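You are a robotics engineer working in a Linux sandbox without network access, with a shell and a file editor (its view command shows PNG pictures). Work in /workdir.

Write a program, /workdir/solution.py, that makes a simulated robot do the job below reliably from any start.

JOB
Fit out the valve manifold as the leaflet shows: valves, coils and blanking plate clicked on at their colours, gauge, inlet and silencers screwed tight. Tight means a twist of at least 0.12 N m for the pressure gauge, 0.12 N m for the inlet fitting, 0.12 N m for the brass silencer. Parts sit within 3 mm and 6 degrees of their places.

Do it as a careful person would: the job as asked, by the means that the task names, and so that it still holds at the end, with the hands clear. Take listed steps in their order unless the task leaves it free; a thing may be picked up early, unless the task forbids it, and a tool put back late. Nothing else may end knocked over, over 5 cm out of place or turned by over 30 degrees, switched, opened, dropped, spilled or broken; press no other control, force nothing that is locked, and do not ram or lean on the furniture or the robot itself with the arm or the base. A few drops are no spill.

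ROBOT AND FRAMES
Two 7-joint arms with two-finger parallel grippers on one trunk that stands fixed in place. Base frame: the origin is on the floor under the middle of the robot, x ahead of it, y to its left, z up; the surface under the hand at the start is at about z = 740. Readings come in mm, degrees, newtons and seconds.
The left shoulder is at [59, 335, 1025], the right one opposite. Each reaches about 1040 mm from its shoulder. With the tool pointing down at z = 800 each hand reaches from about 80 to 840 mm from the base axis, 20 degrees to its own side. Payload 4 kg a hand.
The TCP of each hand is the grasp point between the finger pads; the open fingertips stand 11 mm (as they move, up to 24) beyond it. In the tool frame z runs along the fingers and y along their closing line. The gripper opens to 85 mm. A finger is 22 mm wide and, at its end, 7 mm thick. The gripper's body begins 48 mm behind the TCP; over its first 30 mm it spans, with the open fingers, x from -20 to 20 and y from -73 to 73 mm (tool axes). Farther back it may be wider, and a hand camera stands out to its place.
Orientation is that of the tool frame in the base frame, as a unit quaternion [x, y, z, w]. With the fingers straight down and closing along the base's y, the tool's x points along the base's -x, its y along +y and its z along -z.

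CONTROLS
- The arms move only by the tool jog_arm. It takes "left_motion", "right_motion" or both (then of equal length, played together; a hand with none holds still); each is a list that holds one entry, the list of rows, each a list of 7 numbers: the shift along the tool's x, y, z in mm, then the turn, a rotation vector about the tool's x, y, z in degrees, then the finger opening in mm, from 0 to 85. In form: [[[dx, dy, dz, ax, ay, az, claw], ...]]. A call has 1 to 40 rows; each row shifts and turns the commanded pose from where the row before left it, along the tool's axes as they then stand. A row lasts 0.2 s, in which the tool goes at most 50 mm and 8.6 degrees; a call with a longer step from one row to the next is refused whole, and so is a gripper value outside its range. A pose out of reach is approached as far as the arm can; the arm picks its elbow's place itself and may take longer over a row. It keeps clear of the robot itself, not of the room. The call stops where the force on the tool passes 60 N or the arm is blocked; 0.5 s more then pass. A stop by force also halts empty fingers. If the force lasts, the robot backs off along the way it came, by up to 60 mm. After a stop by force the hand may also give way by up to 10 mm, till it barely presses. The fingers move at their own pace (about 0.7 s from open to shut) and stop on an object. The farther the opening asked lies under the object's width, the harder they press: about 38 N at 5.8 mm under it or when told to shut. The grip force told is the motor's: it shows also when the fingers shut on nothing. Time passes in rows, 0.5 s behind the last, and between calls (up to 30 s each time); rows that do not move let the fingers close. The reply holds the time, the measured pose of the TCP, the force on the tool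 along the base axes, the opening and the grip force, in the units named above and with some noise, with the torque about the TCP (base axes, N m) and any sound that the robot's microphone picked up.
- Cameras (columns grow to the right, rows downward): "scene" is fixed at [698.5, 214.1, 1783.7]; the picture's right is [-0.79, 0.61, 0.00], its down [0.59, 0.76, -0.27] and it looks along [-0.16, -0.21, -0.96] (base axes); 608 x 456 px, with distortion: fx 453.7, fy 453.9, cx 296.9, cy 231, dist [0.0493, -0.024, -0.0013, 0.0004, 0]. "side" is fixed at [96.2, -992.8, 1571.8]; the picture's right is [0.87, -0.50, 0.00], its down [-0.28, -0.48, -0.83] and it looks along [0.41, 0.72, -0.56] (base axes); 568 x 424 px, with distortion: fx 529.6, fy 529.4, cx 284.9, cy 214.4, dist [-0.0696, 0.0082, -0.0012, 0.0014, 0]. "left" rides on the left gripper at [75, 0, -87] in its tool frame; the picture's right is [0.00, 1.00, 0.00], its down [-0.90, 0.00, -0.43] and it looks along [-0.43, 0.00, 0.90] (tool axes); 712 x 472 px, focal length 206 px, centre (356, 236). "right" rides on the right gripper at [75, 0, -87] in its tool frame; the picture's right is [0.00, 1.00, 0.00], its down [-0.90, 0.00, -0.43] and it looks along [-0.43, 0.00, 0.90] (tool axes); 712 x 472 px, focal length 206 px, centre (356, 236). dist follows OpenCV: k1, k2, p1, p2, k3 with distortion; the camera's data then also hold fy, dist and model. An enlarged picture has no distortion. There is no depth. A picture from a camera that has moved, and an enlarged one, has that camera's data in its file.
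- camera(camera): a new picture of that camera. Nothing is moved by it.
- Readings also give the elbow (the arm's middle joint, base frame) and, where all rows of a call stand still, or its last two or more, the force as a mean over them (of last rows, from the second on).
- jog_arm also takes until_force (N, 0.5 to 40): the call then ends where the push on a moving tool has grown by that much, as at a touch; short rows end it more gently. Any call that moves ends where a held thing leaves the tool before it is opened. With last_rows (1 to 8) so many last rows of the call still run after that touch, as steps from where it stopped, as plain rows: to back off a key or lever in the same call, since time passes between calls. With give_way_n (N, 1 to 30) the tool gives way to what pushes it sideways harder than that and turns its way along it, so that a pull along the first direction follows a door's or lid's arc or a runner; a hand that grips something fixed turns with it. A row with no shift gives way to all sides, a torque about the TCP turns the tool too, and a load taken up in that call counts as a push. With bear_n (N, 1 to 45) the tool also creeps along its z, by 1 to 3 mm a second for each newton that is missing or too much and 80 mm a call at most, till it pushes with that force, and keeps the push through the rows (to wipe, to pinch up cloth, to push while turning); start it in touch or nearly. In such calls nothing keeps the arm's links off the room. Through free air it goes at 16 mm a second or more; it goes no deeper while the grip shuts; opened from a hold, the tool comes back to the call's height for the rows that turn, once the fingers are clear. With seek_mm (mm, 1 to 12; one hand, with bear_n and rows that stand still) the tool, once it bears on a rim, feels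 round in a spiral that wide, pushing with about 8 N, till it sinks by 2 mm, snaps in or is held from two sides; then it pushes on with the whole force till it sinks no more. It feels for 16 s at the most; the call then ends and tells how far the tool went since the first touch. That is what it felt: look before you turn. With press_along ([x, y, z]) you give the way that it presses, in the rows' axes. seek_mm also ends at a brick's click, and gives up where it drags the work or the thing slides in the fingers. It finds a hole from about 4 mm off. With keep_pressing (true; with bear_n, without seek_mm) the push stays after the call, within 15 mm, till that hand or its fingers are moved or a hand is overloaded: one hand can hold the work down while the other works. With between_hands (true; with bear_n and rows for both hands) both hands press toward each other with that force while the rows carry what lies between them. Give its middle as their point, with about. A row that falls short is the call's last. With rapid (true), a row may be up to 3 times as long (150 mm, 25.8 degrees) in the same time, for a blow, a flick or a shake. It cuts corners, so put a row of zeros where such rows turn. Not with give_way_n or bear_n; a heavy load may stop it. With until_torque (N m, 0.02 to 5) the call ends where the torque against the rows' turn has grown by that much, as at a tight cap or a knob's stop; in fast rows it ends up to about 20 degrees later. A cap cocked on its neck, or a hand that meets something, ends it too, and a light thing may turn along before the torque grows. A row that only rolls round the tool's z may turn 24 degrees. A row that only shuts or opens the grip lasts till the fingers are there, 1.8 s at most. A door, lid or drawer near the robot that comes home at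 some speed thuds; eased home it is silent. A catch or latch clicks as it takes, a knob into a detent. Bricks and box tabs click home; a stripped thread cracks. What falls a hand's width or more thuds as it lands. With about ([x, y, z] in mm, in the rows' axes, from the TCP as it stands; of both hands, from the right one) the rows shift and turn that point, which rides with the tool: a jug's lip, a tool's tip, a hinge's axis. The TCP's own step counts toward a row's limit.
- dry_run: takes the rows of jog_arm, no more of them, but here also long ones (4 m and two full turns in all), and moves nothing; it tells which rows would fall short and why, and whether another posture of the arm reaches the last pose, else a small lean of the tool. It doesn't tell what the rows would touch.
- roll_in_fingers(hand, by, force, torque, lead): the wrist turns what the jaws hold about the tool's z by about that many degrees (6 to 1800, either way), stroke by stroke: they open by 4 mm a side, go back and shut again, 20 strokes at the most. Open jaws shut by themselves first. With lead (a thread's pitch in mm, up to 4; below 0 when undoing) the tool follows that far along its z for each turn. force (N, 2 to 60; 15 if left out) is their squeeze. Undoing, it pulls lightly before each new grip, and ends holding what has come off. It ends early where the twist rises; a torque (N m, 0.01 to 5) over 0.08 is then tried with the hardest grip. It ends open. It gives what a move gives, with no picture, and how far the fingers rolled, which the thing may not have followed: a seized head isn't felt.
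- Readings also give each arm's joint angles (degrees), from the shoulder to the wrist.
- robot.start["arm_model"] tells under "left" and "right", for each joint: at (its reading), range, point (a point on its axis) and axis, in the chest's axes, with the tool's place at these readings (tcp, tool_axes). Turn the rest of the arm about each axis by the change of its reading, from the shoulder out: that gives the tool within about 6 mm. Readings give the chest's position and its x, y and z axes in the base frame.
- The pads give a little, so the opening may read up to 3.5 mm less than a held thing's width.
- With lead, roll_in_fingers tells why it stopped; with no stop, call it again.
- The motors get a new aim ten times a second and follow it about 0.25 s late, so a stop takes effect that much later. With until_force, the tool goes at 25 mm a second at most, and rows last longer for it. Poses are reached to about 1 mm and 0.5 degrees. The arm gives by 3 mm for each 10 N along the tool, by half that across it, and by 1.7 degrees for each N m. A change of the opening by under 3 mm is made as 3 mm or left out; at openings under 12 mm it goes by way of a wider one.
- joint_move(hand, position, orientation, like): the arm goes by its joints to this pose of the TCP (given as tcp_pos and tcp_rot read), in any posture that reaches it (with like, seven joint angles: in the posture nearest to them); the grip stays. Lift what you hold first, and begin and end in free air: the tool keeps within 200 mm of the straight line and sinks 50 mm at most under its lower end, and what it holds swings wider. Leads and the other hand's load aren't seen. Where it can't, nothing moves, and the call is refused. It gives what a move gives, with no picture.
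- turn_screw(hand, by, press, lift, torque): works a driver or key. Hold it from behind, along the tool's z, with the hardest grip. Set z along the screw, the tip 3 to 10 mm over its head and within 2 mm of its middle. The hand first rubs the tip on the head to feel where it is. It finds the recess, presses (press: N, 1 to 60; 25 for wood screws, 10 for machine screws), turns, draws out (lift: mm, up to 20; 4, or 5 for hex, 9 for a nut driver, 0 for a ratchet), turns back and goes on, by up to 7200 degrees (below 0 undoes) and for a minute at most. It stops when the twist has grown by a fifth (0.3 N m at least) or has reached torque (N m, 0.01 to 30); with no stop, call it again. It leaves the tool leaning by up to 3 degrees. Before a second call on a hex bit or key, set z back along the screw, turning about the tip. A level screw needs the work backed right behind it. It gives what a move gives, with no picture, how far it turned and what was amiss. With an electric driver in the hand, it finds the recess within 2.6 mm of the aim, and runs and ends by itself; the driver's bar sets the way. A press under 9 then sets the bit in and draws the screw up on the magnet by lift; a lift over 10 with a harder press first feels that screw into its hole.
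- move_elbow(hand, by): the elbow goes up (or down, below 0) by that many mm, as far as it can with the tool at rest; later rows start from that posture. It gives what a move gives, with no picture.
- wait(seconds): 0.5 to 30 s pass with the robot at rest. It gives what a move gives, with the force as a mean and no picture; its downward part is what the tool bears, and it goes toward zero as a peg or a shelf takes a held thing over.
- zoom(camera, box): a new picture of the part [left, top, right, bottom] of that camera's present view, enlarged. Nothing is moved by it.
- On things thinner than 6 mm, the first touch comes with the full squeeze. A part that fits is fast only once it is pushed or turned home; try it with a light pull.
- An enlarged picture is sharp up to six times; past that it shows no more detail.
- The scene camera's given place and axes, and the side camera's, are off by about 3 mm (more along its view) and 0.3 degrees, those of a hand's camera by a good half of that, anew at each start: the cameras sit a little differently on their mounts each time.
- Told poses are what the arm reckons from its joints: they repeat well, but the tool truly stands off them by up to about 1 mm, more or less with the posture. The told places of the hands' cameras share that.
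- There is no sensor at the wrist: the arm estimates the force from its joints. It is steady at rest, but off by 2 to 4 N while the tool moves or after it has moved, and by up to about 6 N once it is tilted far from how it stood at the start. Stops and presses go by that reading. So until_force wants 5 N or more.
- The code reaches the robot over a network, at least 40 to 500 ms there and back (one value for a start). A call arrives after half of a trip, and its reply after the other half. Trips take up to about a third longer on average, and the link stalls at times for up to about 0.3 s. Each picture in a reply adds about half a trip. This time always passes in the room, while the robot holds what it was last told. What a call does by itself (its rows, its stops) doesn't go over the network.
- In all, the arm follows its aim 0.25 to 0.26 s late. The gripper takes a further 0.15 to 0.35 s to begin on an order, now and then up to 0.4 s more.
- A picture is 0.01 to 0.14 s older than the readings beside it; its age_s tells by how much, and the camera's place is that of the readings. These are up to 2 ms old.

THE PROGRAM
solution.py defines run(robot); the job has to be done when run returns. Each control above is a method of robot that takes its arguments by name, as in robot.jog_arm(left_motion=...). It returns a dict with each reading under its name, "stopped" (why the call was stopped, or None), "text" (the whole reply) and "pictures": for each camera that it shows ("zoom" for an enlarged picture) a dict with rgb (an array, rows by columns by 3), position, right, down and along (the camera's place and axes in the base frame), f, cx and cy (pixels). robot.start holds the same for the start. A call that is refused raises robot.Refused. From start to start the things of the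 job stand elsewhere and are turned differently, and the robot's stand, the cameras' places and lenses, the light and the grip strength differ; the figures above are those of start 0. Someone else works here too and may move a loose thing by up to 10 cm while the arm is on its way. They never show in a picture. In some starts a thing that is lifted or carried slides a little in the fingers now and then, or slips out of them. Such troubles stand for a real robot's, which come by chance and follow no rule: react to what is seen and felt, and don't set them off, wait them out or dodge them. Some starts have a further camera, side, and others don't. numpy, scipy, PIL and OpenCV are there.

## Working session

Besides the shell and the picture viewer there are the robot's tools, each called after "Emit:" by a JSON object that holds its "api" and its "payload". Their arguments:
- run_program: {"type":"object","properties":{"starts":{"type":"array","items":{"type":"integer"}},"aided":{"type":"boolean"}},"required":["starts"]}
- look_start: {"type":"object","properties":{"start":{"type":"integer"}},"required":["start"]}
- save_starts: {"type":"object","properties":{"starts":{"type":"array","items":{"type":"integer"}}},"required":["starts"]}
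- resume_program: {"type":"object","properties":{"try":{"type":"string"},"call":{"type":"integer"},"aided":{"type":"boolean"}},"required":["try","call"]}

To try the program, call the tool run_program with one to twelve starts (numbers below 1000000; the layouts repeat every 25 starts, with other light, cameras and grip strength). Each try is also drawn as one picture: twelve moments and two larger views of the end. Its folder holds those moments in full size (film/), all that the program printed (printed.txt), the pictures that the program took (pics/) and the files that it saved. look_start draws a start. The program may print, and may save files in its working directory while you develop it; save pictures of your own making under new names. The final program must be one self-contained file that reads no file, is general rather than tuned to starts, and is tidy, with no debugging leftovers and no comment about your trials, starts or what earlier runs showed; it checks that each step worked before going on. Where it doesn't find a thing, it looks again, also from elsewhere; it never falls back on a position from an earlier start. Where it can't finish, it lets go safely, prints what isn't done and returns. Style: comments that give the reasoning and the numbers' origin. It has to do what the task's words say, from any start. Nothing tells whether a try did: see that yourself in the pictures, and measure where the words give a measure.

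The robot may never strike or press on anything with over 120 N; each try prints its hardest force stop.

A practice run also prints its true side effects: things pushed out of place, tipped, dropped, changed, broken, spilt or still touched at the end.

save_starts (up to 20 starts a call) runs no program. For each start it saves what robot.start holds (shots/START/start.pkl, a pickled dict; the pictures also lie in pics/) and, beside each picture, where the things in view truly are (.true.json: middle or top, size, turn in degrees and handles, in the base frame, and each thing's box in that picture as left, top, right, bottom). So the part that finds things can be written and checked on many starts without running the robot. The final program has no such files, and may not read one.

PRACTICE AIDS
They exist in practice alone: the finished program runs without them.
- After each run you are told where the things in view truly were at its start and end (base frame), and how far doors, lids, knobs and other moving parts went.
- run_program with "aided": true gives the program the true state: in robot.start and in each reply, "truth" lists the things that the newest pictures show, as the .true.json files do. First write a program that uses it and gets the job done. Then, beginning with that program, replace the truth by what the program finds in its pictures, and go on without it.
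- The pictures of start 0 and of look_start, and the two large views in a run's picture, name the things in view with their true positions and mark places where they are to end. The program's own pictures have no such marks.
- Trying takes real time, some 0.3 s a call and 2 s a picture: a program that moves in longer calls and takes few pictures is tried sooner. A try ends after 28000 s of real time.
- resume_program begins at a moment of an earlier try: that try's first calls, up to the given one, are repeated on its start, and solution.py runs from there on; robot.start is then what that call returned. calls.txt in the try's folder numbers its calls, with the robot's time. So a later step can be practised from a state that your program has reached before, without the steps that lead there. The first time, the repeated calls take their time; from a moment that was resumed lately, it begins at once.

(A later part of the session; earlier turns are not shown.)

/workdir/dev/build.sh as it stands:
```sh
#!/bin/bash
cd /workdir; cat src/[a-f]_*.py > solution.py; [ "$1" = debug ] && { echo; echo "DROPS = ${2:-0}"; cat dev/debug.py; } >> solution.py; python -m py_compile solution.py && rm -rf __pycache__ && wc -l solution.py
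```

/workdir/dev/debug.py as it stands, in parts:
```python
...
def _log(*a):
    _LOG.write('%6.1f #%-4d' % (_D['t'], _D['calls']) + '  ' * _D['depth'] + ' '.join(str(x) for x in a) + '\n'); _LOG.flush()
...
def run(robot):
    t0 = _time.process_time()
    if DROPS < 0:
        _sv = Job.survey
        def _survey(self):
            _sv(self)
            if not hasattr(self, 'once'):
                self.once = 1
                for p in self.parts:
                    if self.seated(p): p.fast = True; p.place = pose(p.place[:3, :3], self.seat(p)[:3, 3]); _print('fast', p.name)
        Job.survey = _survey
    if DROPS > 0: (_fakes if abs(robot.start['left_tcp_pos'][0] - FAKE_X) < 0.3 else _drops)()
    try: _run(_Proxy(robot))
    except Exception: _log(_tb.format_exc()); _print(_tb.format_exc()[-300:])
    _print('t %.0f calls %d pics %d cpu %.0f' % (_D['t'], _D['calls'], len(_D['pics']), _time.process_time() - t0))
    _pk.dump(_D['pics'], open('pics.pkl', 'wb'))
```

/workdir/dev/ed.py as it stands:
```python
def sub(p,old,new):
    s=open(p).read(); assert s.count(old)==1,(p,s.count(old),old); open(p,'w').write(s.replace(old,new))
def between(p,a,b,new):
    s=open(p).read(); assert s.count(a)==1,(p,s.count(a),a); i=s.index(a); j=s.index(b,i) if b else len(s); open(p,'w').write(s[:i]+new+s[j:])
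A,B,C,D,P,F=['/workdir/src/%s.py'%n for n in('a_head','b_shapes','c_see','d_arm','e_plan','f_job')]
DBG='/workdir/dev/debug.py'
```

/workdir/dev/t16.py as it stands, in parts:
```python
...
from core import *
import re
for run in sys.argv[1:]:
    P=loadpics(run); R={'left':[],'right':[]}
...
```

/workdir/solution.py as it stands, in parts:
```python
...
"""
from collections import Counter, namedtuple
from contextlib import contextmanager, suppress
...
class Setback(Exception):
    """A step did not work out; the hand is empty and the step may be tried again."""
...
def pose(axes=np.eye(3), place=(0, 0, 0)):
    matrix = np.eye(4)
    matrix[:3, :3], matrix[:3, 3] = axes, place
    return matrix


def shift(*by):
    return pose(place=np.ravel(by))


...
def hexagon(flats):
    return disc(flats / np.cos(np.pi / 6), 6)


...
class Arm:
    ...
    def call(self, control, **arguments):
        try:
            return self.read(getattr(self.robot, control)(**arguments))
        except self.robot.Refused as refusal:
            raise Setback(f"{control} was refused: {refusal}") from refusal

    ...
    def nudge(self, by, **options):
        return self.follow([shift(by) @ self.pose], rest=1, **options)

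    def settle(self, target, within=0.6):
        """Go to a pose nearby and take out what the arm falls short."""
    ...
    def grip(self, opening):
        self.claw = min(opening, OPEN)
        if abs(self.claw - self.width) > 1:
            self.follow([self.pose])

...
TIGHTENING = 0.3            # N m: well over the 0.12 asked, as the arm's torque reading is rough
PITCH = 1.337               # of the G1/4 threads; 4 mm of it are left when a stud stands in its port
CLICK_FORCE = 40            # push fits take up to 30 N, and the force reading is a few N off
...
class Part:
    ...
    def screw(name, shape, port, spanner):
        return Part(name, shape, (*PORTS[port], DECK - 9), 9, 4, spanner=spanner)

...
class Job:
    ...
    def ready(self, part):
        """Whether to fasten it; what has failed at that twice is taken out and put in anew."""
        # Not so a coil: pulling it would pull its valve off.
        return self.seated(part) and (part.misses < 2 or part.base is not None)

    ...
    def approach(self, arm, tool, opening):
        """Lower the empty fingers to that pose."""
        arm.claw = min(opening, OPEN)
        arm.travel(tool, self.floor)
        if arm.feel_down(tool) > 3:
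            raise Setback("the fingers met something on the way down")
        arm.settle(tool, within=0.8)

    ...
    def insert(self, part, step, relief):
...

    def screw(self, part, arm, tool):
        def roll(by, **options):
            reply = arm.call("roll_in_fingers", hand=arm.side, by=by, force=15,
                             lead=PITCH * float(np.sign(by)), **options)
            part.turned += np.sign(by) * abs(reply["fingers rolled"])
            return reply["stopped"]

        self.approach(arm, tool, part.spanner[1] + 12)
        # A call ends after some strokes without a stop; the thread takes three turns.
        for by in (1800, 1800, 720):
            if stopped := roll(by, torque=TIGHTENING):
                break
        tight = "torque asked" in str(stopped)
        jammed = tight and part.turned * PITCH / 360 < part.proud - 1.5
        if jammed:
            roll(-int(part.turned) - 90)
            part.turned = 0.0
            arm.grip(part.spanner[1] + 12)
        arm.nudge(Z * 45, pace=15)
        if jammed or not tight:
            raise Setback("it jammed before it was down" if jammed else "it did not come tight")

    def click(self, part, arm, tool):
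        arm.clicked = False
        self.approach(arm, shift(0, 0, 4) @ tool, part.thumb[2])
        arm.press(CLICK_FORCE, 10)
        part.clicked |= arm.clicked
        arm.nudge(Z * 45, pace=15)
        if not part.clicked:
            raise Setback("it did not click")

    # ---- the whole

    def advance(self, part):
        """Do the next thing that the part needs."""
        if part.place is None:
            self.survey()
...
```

```bash
cd /workdir && python - <<'EOF'
import sys; sys.path.insert(0,'dev')
from ed import *
sub(A, '''from collections import''', '''import re
from collections import''')
sub(F, '''PITCH = 1.337 ''', '''ENOUGH = 0.19               # N m: what will do, should the pads keep slipping before that
PITCH = 1.337 ''')
between(F, '''    def screw(self, part, arm, tool):''', '''    def click(self''', '''    def screw(self, part, arm, tool):
        def sunk():
            return min(part.turned * PITCH / 360, part.proud)

        def roll(by, **options):
            # The hand follows the thread only roughly; left too high, it rides off the hexagon.
            arm.settle(shift(0, 0, tool[2, 3] - sunk() - arm.pose[2, 3]) @ arm.pose, within=1)
            reply = arm.call("roll_in_fingers", hand=arm.side, by=by, force=15,
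                             lead=PITCH * float(np.sign(by)), **options)
            part.turned = max(part.turned + np.sign(by) * abs(reply["fingers rolled"]), 0)
            return reply["stopped"] or ""

        opening, twists = part.spanner[1] + 12, [0.0]
        self.approach(arm, tool, opening)
        # A call ends after two or three turns without a stop, and the thread takes three.
        for _ in range(4):
            stopped = roll(1800, torque=TIGHTENING)
            twists += [TIGHTENING] if "torque asked" in stopped else map(
                float, re.findall(r"slip, at about (\\d\\.\\d+)", stopped))
            if max(twists) >= TIGHTENING or "on nothing" in stopped:
                break
        tight = max(twists) >= ENOUGH
        jammed = tight and sunk() < part.proud - 1.5
        if jammed or not (tight or self.ready(part)):
            # It is to be started anew or taken out, so it must be free of the thread.
            part.turned = min(part.turned, 4 * 360)
            for _ in range(3):
                if roll(-int(part.turned) - 90) or part.turned == 0:
                    break
            part.turned = 0.0
        arm.grip(opening)
        arm.nudge(Z * 45, pace=15)
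        if jammed or not tight:
            raise Setback("it jammed before it was down" if jammed else "it did not come tight")

''')
sub(DBG, '''    if DROPS < 0:
''', '''    if DROPS == -2:
        _sc = Job.screw
        def _screw(self, part, arm, tool):
            global ENOUGH
            part.n = getattr(part, 'n', 0) + 1
            ENOUGH = 9 if part.n <= 2 else 0.19
            _sc(self, part, arm, tool)
        Job.screw = _screw
        _po = parts_in_order
        globals()['parts_in_order'] = lambda: _po()
        _ad = Job.advance
        def _advance(self, part):
            if 'valve' in part.name: raise KeyboardInterrupt
            _ad(self, part)
        Job.advance = _advance
    if DROPS == -1:
''')
sub(DBG, "except Exception: _log(_tb.format_exc())", "except (Exception, KeyboardInterrupt): _log(_tb.format_exc())")
EOF
dev/build.sh debug -2; sed -n '/def fasten(self/,/def click/p' solution.py | head -70
```

```text
1852 solution.py
    def fasten(self, part):
        """Look at the part from above, then screw it tight or press it home."""
        arm, tool = self.fastening_pose(part, self.arms)
        with part.risking(arm, tool):
            self.use(arm)
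            arm.travel(tool, self.floor)
            self.look_at(arm, part)
            if not self.seated(part):
                raise Setback("it is not in its seat")
            # The manifold's measure and this one are about equally good.
            part.place[:3, 3] = (part.place[:3, 3] + self.goal(part)[:3, 3]) / 2
            part.misses += 1
            (self.screw if part.spanner else self.click)(part, *self.fastening_pose(part, [arm]))
        part.place = pose(part.place[:3, :3], self.seat(part)[:3, 3])
        part.fast, part.misses = True, 0

    def screw(self, part, arm, tool):
        def sunk():
            return min(part.turned * PITCH / 360, part.proud)

        def roll(by, **options):
            # The hand follows the thread only roughly; left too high, it rides off the hexagon.
            arm.settle(shift(0, 0, tool[2, 3] - sunk() - arm.pose[2, 3]) @ arm.pose, within=1)
            reply = arm.call("roll_in_fingers", hand=arm.side, by=by, force=15,
                             lead=PITCH * float(np.sign(by)), **options)
            part.turned = max(part.turned + np.sign(by) * abs(reply["fingers rolled"]), 0)
            return reply["stopped"] or ""

        opening, twists = part.spanner[1] + 12, [0.0]
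        self.approach(arm, tool, opening)
        # A call ends after two or three turns without a stop, and the thread takes three.
        for _ in range(4):
            stopped = roll(1800, torque=TIGHTENING)
            twists += [TIGHTENING] if "torque asked" in stopped else map(
                float, re.findall(r"slip, at about (\d\.\d+)", stopped))
            if max(twists) >= TIGHTENING or "on nothing" in stopped:
                break
        tight = max(twists) >= ENOUGH
        jammed = tight and sunk() < part.proud - 1.5
        if jammed or not (tight or self.ready(part)):
            # It is to be started anew or taken out, so it must be free of the thread.
            part.turned = min(part.turned, 4 * 360)
            for _ in range(3):
                if roll(-int(part.turned) - 90) or part.turned == 0:
                    break
            part.turned = 0.0
        arm.grip(opening)
        arm.nudge(Z * 45, pace=15)
        if jammed or not tight:
            raise Setback("it jammed before it was down" if jammed else "it did not come tight")

    def click(self, part, arm, tool):
```

Emit:
{"api": "resume_program", "payload": {"try": "034_start113", "call": 150, "aided": true}}

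```text
start 113: the program ran to its end; ended at 2448 s after 394 calls; force stops 0; side effects: none; picture: runs/035_start113/film.png
truly, at the start (base frame, mm): inlet fitting middle [456.0, 190.0, 751.0], turned 99.0 degrees; pressure gauge middle [717.0, 474.0, 759.0], turned 166.0 degrees; brass silencer middle [447.0, 522.0, 750.0], turned -34.0 degrees; brass silencer middle [419.0, 384.0, 750.0], turned -44.0 degrees; red valve middle [689.0, 221.0, 751.0], turned -40.0 degrees; yellow valve middle [686.0, 0.0, 769.0], turned -117.0 degrees; green valve middle [714.0, 329.0, 751.0], turned -60.0 degrees; blanking plate middle [695.0, 104.0, 748.0], turned 105.0 degrees; red coil middle [617.0, -164.0, 753.0], turned -134.0 degrees; yellow coil middle [473.0, -3.0, 753.0], turned 153.0 degrees; green coil middle [704.0, -114.0, 753.0], turned 138.0 degrees; green gear shaft middle [547.0, -667.0, 788.0], turned -90.0 degrees; red gear shaft middle [547.0, -743.0, 788.0], turned -90.0 degrees; white gear shaft middle [637.0, -705.0, 782.0], turned -90.0 degrees; rod end middle [567.0, 665.0, 748.0], turned -90.0 degrees; rod end middle [497.0, 665.0, 748.0], turned -90.0 degrees
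truly, at the end (base frame, mm): inlet fitting middle [567.0, 235.0, 776.0], turned 160.0 degrees; pressure gauge middle [567.0, 175.0, 779.0], turned -2.0 degrees; brass silencer middle [541.0, -68.0, 781.0], turned 40.0 degrees; brass silencer middle [593.0, -68.0, 781.0], turned -91.0 degrees; red valve middle [689.0, 221.0, 751.0], turned -40.0 degrees; yellow valve middle [686.0, 0.0, 769.0], turned -117.0 degrees; green valve middle [714.0, 329.0, 751.0], turned -60.0 degrees; blanking plate middle [695.0, 104.0, 748.0], turned 105.0 degrees; red coil middle [617.0, -164.0, 753.0], turned -134.0 degrees; yellow coil middle [473.0, -3.0, 753.0], turned 153.0 degrees; green coil middle [704.0, -114.0, 753.0], turned 138.0 degrees; leaflet middle [886.0, 80.0, 873.0], turned -90.0 degrees; green gear shaft middle [547.0, -667.0, 788.0], turned -90.0 degrees; red gear shaft middle [547.0, -743.0, 788.0], turned -90.0 degrees; white gear shaft middle [637.0, -705.0, 782.0], turned -90.0 degrees
643 rear silencer: it did not come tight
1144 front silencer: it did not come tight
1148 front silencer: it is no longer where it was
1401 front silencer: it did not come tight
1715 inlet fitting: it did not come tight
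2146 pressure gauge: it did not come tight
 1674, in run
    job.work()
    ~~~~~~~~^^
  File "solution.py", line 1663, in work
    self.advance(part)
    ~~~~~~~~~~~~^^^^^^
  File "solution.py", line 1836, in _advance
    if 'valve' in part.name: raise KeyboardInterrupt
                             ^^^^^^^^^^^^^^^^^^^^^^^
KeyboardInterrupt

t 2448 calls 394 pics 64 cpu 231
```

```bash
cd /workdir && dev/build.sh >/dev/null; python dev/lg.py 035_start113 0 2900 3 | cut -c1-230 | grep -E "\. roll|>>|screw |STOP|pick " | grep -v "as much" | sed 's/F \[[^]]*\]//' | head -70;  python dev/lg.py 035_start113 1140 1150 3
```

```text
543 #48 screw rear silencer right
616 #53 . roll r 0  [593.2 -67.8 796.2]  w 31.7 rolled 1030.0 6
642 #54 . roll r 0  [593.6 -68. 796.1]  w 32.0 STOP the twist at the wrist rose to the torque asked for rolled 99.0 3
643 #55 >> rear silencer: it did not come tight
647 #59 screw rear silencer right
670 #65 . roll r 0  [594.2 -67.9 796.9]  w 32.0 STOP the twist at the wrist rose to the torque asked for rolled 1.0 2
738 #66 . roll r 0  [593.4 -67.8 801.2]  w 31.7 rolled -771.0 6
802 #68 . roll r 0  [593.9 -66.2 801.5]  w 31.7 STOP it turns too hard, or the strokes slip, at about 0.62 N m rolled -360.0 6
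804 #70 >> rear silencer: it did not come tight
848 #98 screw rear silencer right
915 #102 . roll r 0  [592.9 -68.1 799.2]  w 31.7 rolled 820.0 6
954 #104 . roll r 0  [592.4 -67.8 797.4]  w 32.0 STOP the twist at the wrist rose to the torque asked for rolled 244.0 4
956 #105 >> rear silencer: done
1038 #148 screw front silencer left
1105 #152 . roll l 0  [541. -69.2 798.8]  w 31.7 rolled 800.0 5
1142 #153 . roll l 0  [540.1 -68.3 798.3]  w 32.0 STOP the twist at the wrist rose to the torque asked for rolled 280.0 4
1144 #154 >> front silencer: it did not come tight
1148 #158 >> front silencer: it is no longer where it was
1255 #182 screw front silencer right
1280 #188 . roll r 0  [542.2 -67.2 797.3]  w 32.0 STOP the twist at the wrist rose to the torque asked for rolled 1.0 2
1348 #189 . roll r 0  [541.3 -67.7 799.5]  w 31.7 rolled -721.0 6
1399 #190 . roll r 0  [541. -67.7 801.8]  w 31.7 rolled -450.0 4
1401 #192 >> front silencer: it did not come tight
1444 #221 screw front silencer right
1512 #226 . roll r 0  [541.8 -67.6 797.8]  w 31.7 rolled 840.0 6
1549 #227 . roll r 0  [541.3 -67.8 797.6]  w 32.0 STOP the twist at the wrist rose to the torque asked for rolled 218.0 4
1551 #228 >> front silencer: done
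1603 #255 screw inlet fitting left
1674 #260 . roll l 0  [566.6 234. 799.7]  w 32.4 rolled 870.0 6
1712 #262 . roll l 0  [566.7 234.1 799. ]  w 32.8 STOP the twist at the wrist rose to the torque asked for rolled 193.0 4
1715 #264 >> inlet fitting: it did not come tight
1720 #268 screw inlet fitting left
1744 #274 . roll l 0  [566.1 233.4 798.3]  w 33.7 STOP the twist at the wrist rose to the torque asked for rolled 2.0 2
1813 #275 . roll l 0  [566.3 235.3 801.4]  w 32.4 rolled -851.0 6
1846 #276 . roll l 0  [566.4 234.1 806.7]  w 21.6 STOP it has come off its thread and is still held rolled -304.0 3
1850 #278 >> inlet fitting: it did not come tight
1890 #304 screw inlet fitting left
1960 #308 . roll l 0  [566.5 234. 800.8]  w 32.4 rolled 940.0 6
1987 #310 . roll l 0  [566.8 233.8 798.2]  w 32.8 STOP the twist at the wrist rose to the torque asked for rolled 142.0 3
1990 #312 >> inlet fitting: done
2031 #335 screw pressure gauge left
2102 #341 . roll l 0  [566.5 174.3 810.6]  w 58.3 rolled 820.0 6
2143 #343 . roll l 0  [567. 174.7 807.6]  w 58.3 STOP the twist at the wrist rose to the torque asked for rolled 251.0 4
2146 #345 >> pressure gauge: it did not come tight
2150 #349 screw pressure gauge left
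2181 #357 . roll l 0  [567. 172.7 806.7]  w 59.2 STOP the twist at the wrist rose to the torque asked for rolled 2.0 2
2244 #358 . roll l 0  [566.9 175.2 810. ]  w 58.3 rolled -800.0 5
2304 #360 . roll l 0  [565.9 174.3 814. ]  w 58.3 rolled -362.0 4
2307 #362 >> pressure gauge: it did not come tight
2344 #386 screw pressure gauge left
2416 #390 . roll l 0  [567. 173.9 808.5]  w 58.3 rolled 950.0 6
2445 #392 . roll l 0  [566.7 174.9 807.4]  w 58.9 STOP the twist at the wrist rose to the torque asked for rolled 119.0 3
2448 #394 >> pressure gauge: done
== 035_start113
1142 #153 . roll l 0  [540.1 -68.3 798.3] F [-1.2 -0.5 0. ] w 32.0 STOP the twist at the wrist rose to the torque asked for rolled 280.0 4
1144 #154 . jog_ l 5 [540.4 -67.8 843.5] F [0. 0. -0.5] w 32.0
1144 #154 >> front silencer: it did not come tight
1144 #154 advance front silencer
1144 #154 fasten front silencer
1144 #154 travel
1146 #156 . jog_ l 3 [540.5 -68.9 845.7] F [0.5 0.5 0.4] w 32.0
1146 #156 posture l elbow off 19 dy -14 roll err 5 [36 53 -9 60 8 67 31]
1148 #157 . jog_ l 1 [540.7 -69. 845.2] F [-0.1 1. 0.1] w 84.8
1148 #157 on_stem front silencer
1148 #157 recognise left front silencer
1148 #158 -> near [540.5 -68.3 784.7] None NONE q0.42/0.98 o022
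1148 #158 >> front silencer: it is no longer where it was
1148 #158 advance front silencer
1148 #158 survey
1148 #158 travel
  File "solution.py", line 1849, in run
    try: _run(_Proxy(robot))
         ~~~~^^^^^^^^^^^^^^^
  File "solution.py", line 1674, in run
    job.work()
    ~~~~~~~~^^
  File "solution.py", line 1663, in work
    self.advance(part)
    ~~~~~~~~~~~~^^^^^^
  File "solution.py", line 1836, in _advance
    if 'valve' in part.name: raise KeyboardInterrupt
                             ^^^^^^^^^^^^^^^^^^^^^^^
KeyboardInterrupt
```

```bash
cd /workdir && python dev/lg.py 034_start106 255 360 2 | cut -c1-200 | grep -v -E "recognise|on_stem|near \[[67]" | head -60; echo ....; python dev/lg.py 034_start106 895 926 2 | cut -c1-200 | head -40; echo ....;  python dev/lg.py 034_start32 440 464 2 | cut -c1-200 | head -20
```

```text
== 034_start106
259 #92 . jog_ l 17 uf [536.6 423. 769.2] F [2.4 -0.3 0.4] w 40.0
260 #93 . jog_ l 1 [536.6 423. 769.4] F [2.5 0. 0.7] w 23.9
260 #93 put_down front silencer
268 #95 . jog_ l 37 [531.7 -244. 845.9] F [1.9 2.2 -0.3] w 23.2
268 #96 -> [531.7 -240.8 834.1] z[1 -86 -50] x[100 2 0] held [8.7 0.1 8.6] z[-50 1 87] x[1 100 0] ERR [1. -0.4 -3.7] truth tilt 99 yaw -143.0 q0.47/1.30 o017
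268 #96 let_go
273 #98 . jog_ l 19 [430.8 0.2 880.8] F [1. -0.4 -1.2] w 23.2
274 #99 . jog_ l 3 [429.2 0. 876.6] F [1.2 0.7 -0.9] w 23.2
280 #100 . jog_ l 26 uf [429.6 -0.9 769.2] F [1.6 0.4 0.4] w 20.9 STOP row25 touch
281 #101 . jog_ l 4 uf [429.3 -1. 769.3] F [1.2 0.6 -1.3] w 20.9 STOP row3 touch
282 #102 . jog_ l 2 [429.1 -0.9 769.9] F [1.5 0.3 -1.9] w 20.9
283 #103 . jog_ l 1 [429.2 -1. 770. ] F [1.7 0.5 -1.4] w 40.7
285 #104 . jog_ l 5 [429.4 -0.6 815.5] F [2.4 0.3 -1.4] w 40.7
285 #104 >> front silencer: held like this it can't be laid down
285 #104 survey
293 #106 . jog_ l 37 [592. 258.1 1121.2] F [0.8 0.2 -0.3] w 40.7
294 #107 . jog_ l 3 [589.6 259.8 1120.3] F [2.1 0. -0.2] w 40.7
296 #108 . jog_ l 1 [589.7 259.4 1120.2] F [1.7 0.8 0.8] w 85.3
299 #110 . jog_ r 14 [589.7 -259.8 1119.7] F [1.4 0.4 0.9] w 85.3
299 #116 -> near [464.9 -154.5 753.5] [465.4 -154.5 740.5] z[0 0 100] x[100 -4 0] ERR [-0.6 -0.5 0.5] truth tilt 0 yaw 46.0 q0.84/1.65 o021
299 #117 -> near [423.6 -260. 753.5] [423.9 -260.3 740.5] z[0 0 100] x[100 7 0] ERR [-0.1 -1.3 0.5] truth tilt 0 yaw 70.0 q0.74/1.51 o022
299 #121 -> near [467.8 149.1 751.5] [459.2 162.9 751.4] z[57 -82 0] x[82 57 0] ERR [-0.4 -1.6 0.4] truth tilt 90 yaw -55.0 q0.58/1.35 o026
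299 #122 -> near [476.4 149.1 751.5] [458.2 162.6 751.4] z[57 -82 0] x[82 57 0] ERR [-1.4 -1.9 0.4] truth tilt 90 yaw -55.0 q0.72/1.58 o027
299 #123 -> near [434.4 -17.5 750.8] [435.5 3.8 753.7] z[-8 -99 -14] x[100 -8 0] ERR [-1.3 -1.4 0.7] truth tilt 97 yaw -95.0 q0.68/1.50 o028
299 #123 -> right w 24.2 16 final tool [432.9 -28. 767.2] z[6 71 -70] x[-6 -70 -71] to [545.7 -135.9 793.2] z[-21 77 -61] x[-16 59 79]
338 #125 . jog_ l 14 [399.3 479.4 1060.6] F [2.1 0.4 0.4] w 85.3
347 #127 . jog_ r 39 [432.9 -28.5 843.2] F [4.6 -0.3 -1.2] w 85.3
347 #128 -> near [433.7 -17.4 750.7] [437.3 5.2 753.5] z[-8 -99 -14] x[100 -8 0] ERR [0.5 -0. 0.5] truth tilt 97 yaw -95.0 q0.62/1.46 o029
347 #128 -> right w 24.2 16 final tool [434.6 -26.6 767.1] z[6 71 -70] x[-6 -70 -71] to [545.7 -135.9 793.2] z[-21 77 -61] x[-16 59 79]
347 #128 pick
350 #130 . jog_ r 3 [434.6 -27. 843.1] F [4.2 -0.2 -0.6] w 40.0
354 #131 . jog_ r 17 uf [435. -26.1 765.5] F [2.4 0. -0.8] w 40.0
355 #132 . jog_ r 3 [434.7 -26.4 766.7] F [2.5 0. -1.2] w 40.0
356 #133 . jog_ r 1 [434.7 -26.4 766.7] F [2.5 0. -1.1] w 0.0
358 #134 . jog_ r 1 [434.7 -26.4 766.7] F [2.5 -0.1 -1.1] w 40.0
358 #134 >> front silencer: the fingers did not close on it
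358 #134 survey
....
== 034_start106
898 #341 . jog_ l 3 [441.3 206.2 843.4] F [2.1 1.4 0.8] w 42.0
902 #342 . jog_ l 17 uf [441.2 206.3 767.3] F [0.5 1.1 0.9] w 42.0
904 #343 . jog_ l 1 [441.2 206.3 767.6] F [0.6 1.1 1.4] w 24.8
904 #343 insert inlet fitting
910 #345 . jog_ l 29 [570.8 200.7 846.9] F [2.4 1.1 -1. ] w 24.8
912 #346 . jog_ l 7 uf [570.6 199.3 820.1] F [2.1 1.2 0.8] w 24.8
912 #347 -> [565.6 182.2 791. ] z[0 0 100] x[96 -26 0] held [-12.1 0.2 31.9] z[79 0 -61] x[0 -100 0] ERR [-0.3 -0.8 -0.5] truth tilt 1 yaw -105.0 q0.74/1.60 o086
912 #347 fit base q0.77 [0.5 0. 1.5]
914 #348 . jog_ l 4 [572. 201.7 801.1] F [1.1 0.9 0.3] w 24.8
914 #348 press
915 #349 . jog_ l 2 [572.2 201.4 796.3] F [1.8 0.5 -0.1] w 24.8
916 #350 . jog_ l 2 [571.8 201.6 793.6] F [1.8 -0.2 0.8] w 24.8
917 #351 . jog_ l 2 [571.8 201.6 793.6] F [1.9 0.1 0.9] w 24.8
918 #352 . jog_ l 1 [571.8 201.6 793.6] F [1.6 0.2 1.1] w 41.6
920 #353 . jog_ l 5 [571.3 201.7 839. ] F [3.1 2. -1.1] w 41.6
920 #353 fasten inlet fitting
922 #355 . jog_ l 10 [566.7 184. 842.7] F [1.8 1.2 -0.8] w 41.6
924 #356 . jog_ l 1 [566.6 184.1 842.7] F [1.6 1. -0.9] w 85.3
924 #356 on_stem inlet fitting
924 #357 -> near [566.8 184.3 780. ] [568. 182.1 768.6] z[0 0 100] x[97 -26 0] ERR [1. -2.9 5.1] truth tilt 0 yaw -105.0 q0.57/1.52 o087
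924 #357 >> inlet fitting: it is not in its seat
924 #357 -> left w 22.0 16 final tool [568. 182.1 804.2] z[0 0 -100] x[-71 -71 0] to [566.8 184.3 799.1] z[0 0 -100] x[87 -50 0]
....
== 034_start32
446 #144 . roll r 0  [590.7 -268.5 798.7] F [1.4 1. -1.2] w 32.0 STOP the twist at the wrist rose to the torque asked for rolled 41.0 2
447 #145 . jog_ r 5 [590.8 -268.2 843.6] F [1.1 0. -0.8] w 32.0
447 #145 >> front silencer: done
447 #145 -> right w 25.4 16 stage tool [526.8 -165.9 769.6] z[0 0 -100] x[99 -13 0] to [450.2 -0.4 769.7] z[0 0 -100] x[50 -87 0]
450 #147 . jog_ r 6 [526.7 -166.6 841.7] F [0.5 -0.5 0.4] w 32.0
452 #148 . jog_ r 1 [526.4 -166.6 841.6] F [0.5 -0.5 0.4] w 85.2
452 #149 -> near [526.4 -165.9 751.2] [511.2 -164.5 751. ] z[99 -13 0] x[13 99 0] ERR [1.6 -1.6 0. ] truth tilt 90 yaw -7.0 q0.68/1.54 o023
452 #149 -> right w 25.4 16 stage tool [528.1 -166.6 769.4] z[0 0 -100] x[99 -13 0] to [450.2 -0.4 769.7] z[0 0 -100] x[50 -87 0]
452 #149 pick
455 #151 . jog_ r 3 [528.4 -166.3 842.5] F [1. -0.5 0.9] w 41.6
458 #152 . jog_ r 16 uf [528.9 -166.3 768.7] F [0.4 0.3 0.4] w 41.6
460 #153 . jog_ r 3 [527.9 -166.3 769. ] F [0.3 0.7 0.1] w 41.6
461 #154 . jog_ r 1 [527.9 -166.3 769. ] F [0.3 0.7 0.1] w 0.0
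462 #155 . jog_ r 1 [527.9 -166.3 769. ] F [0.2 0.7 0.1] w 41.6
462 #155 >> inlet fitting: the fingers did not close on it
462 #155 survey
```

```bash
cd /workdir && dev/build.sh debug
```

```text
1852 solution.py
```

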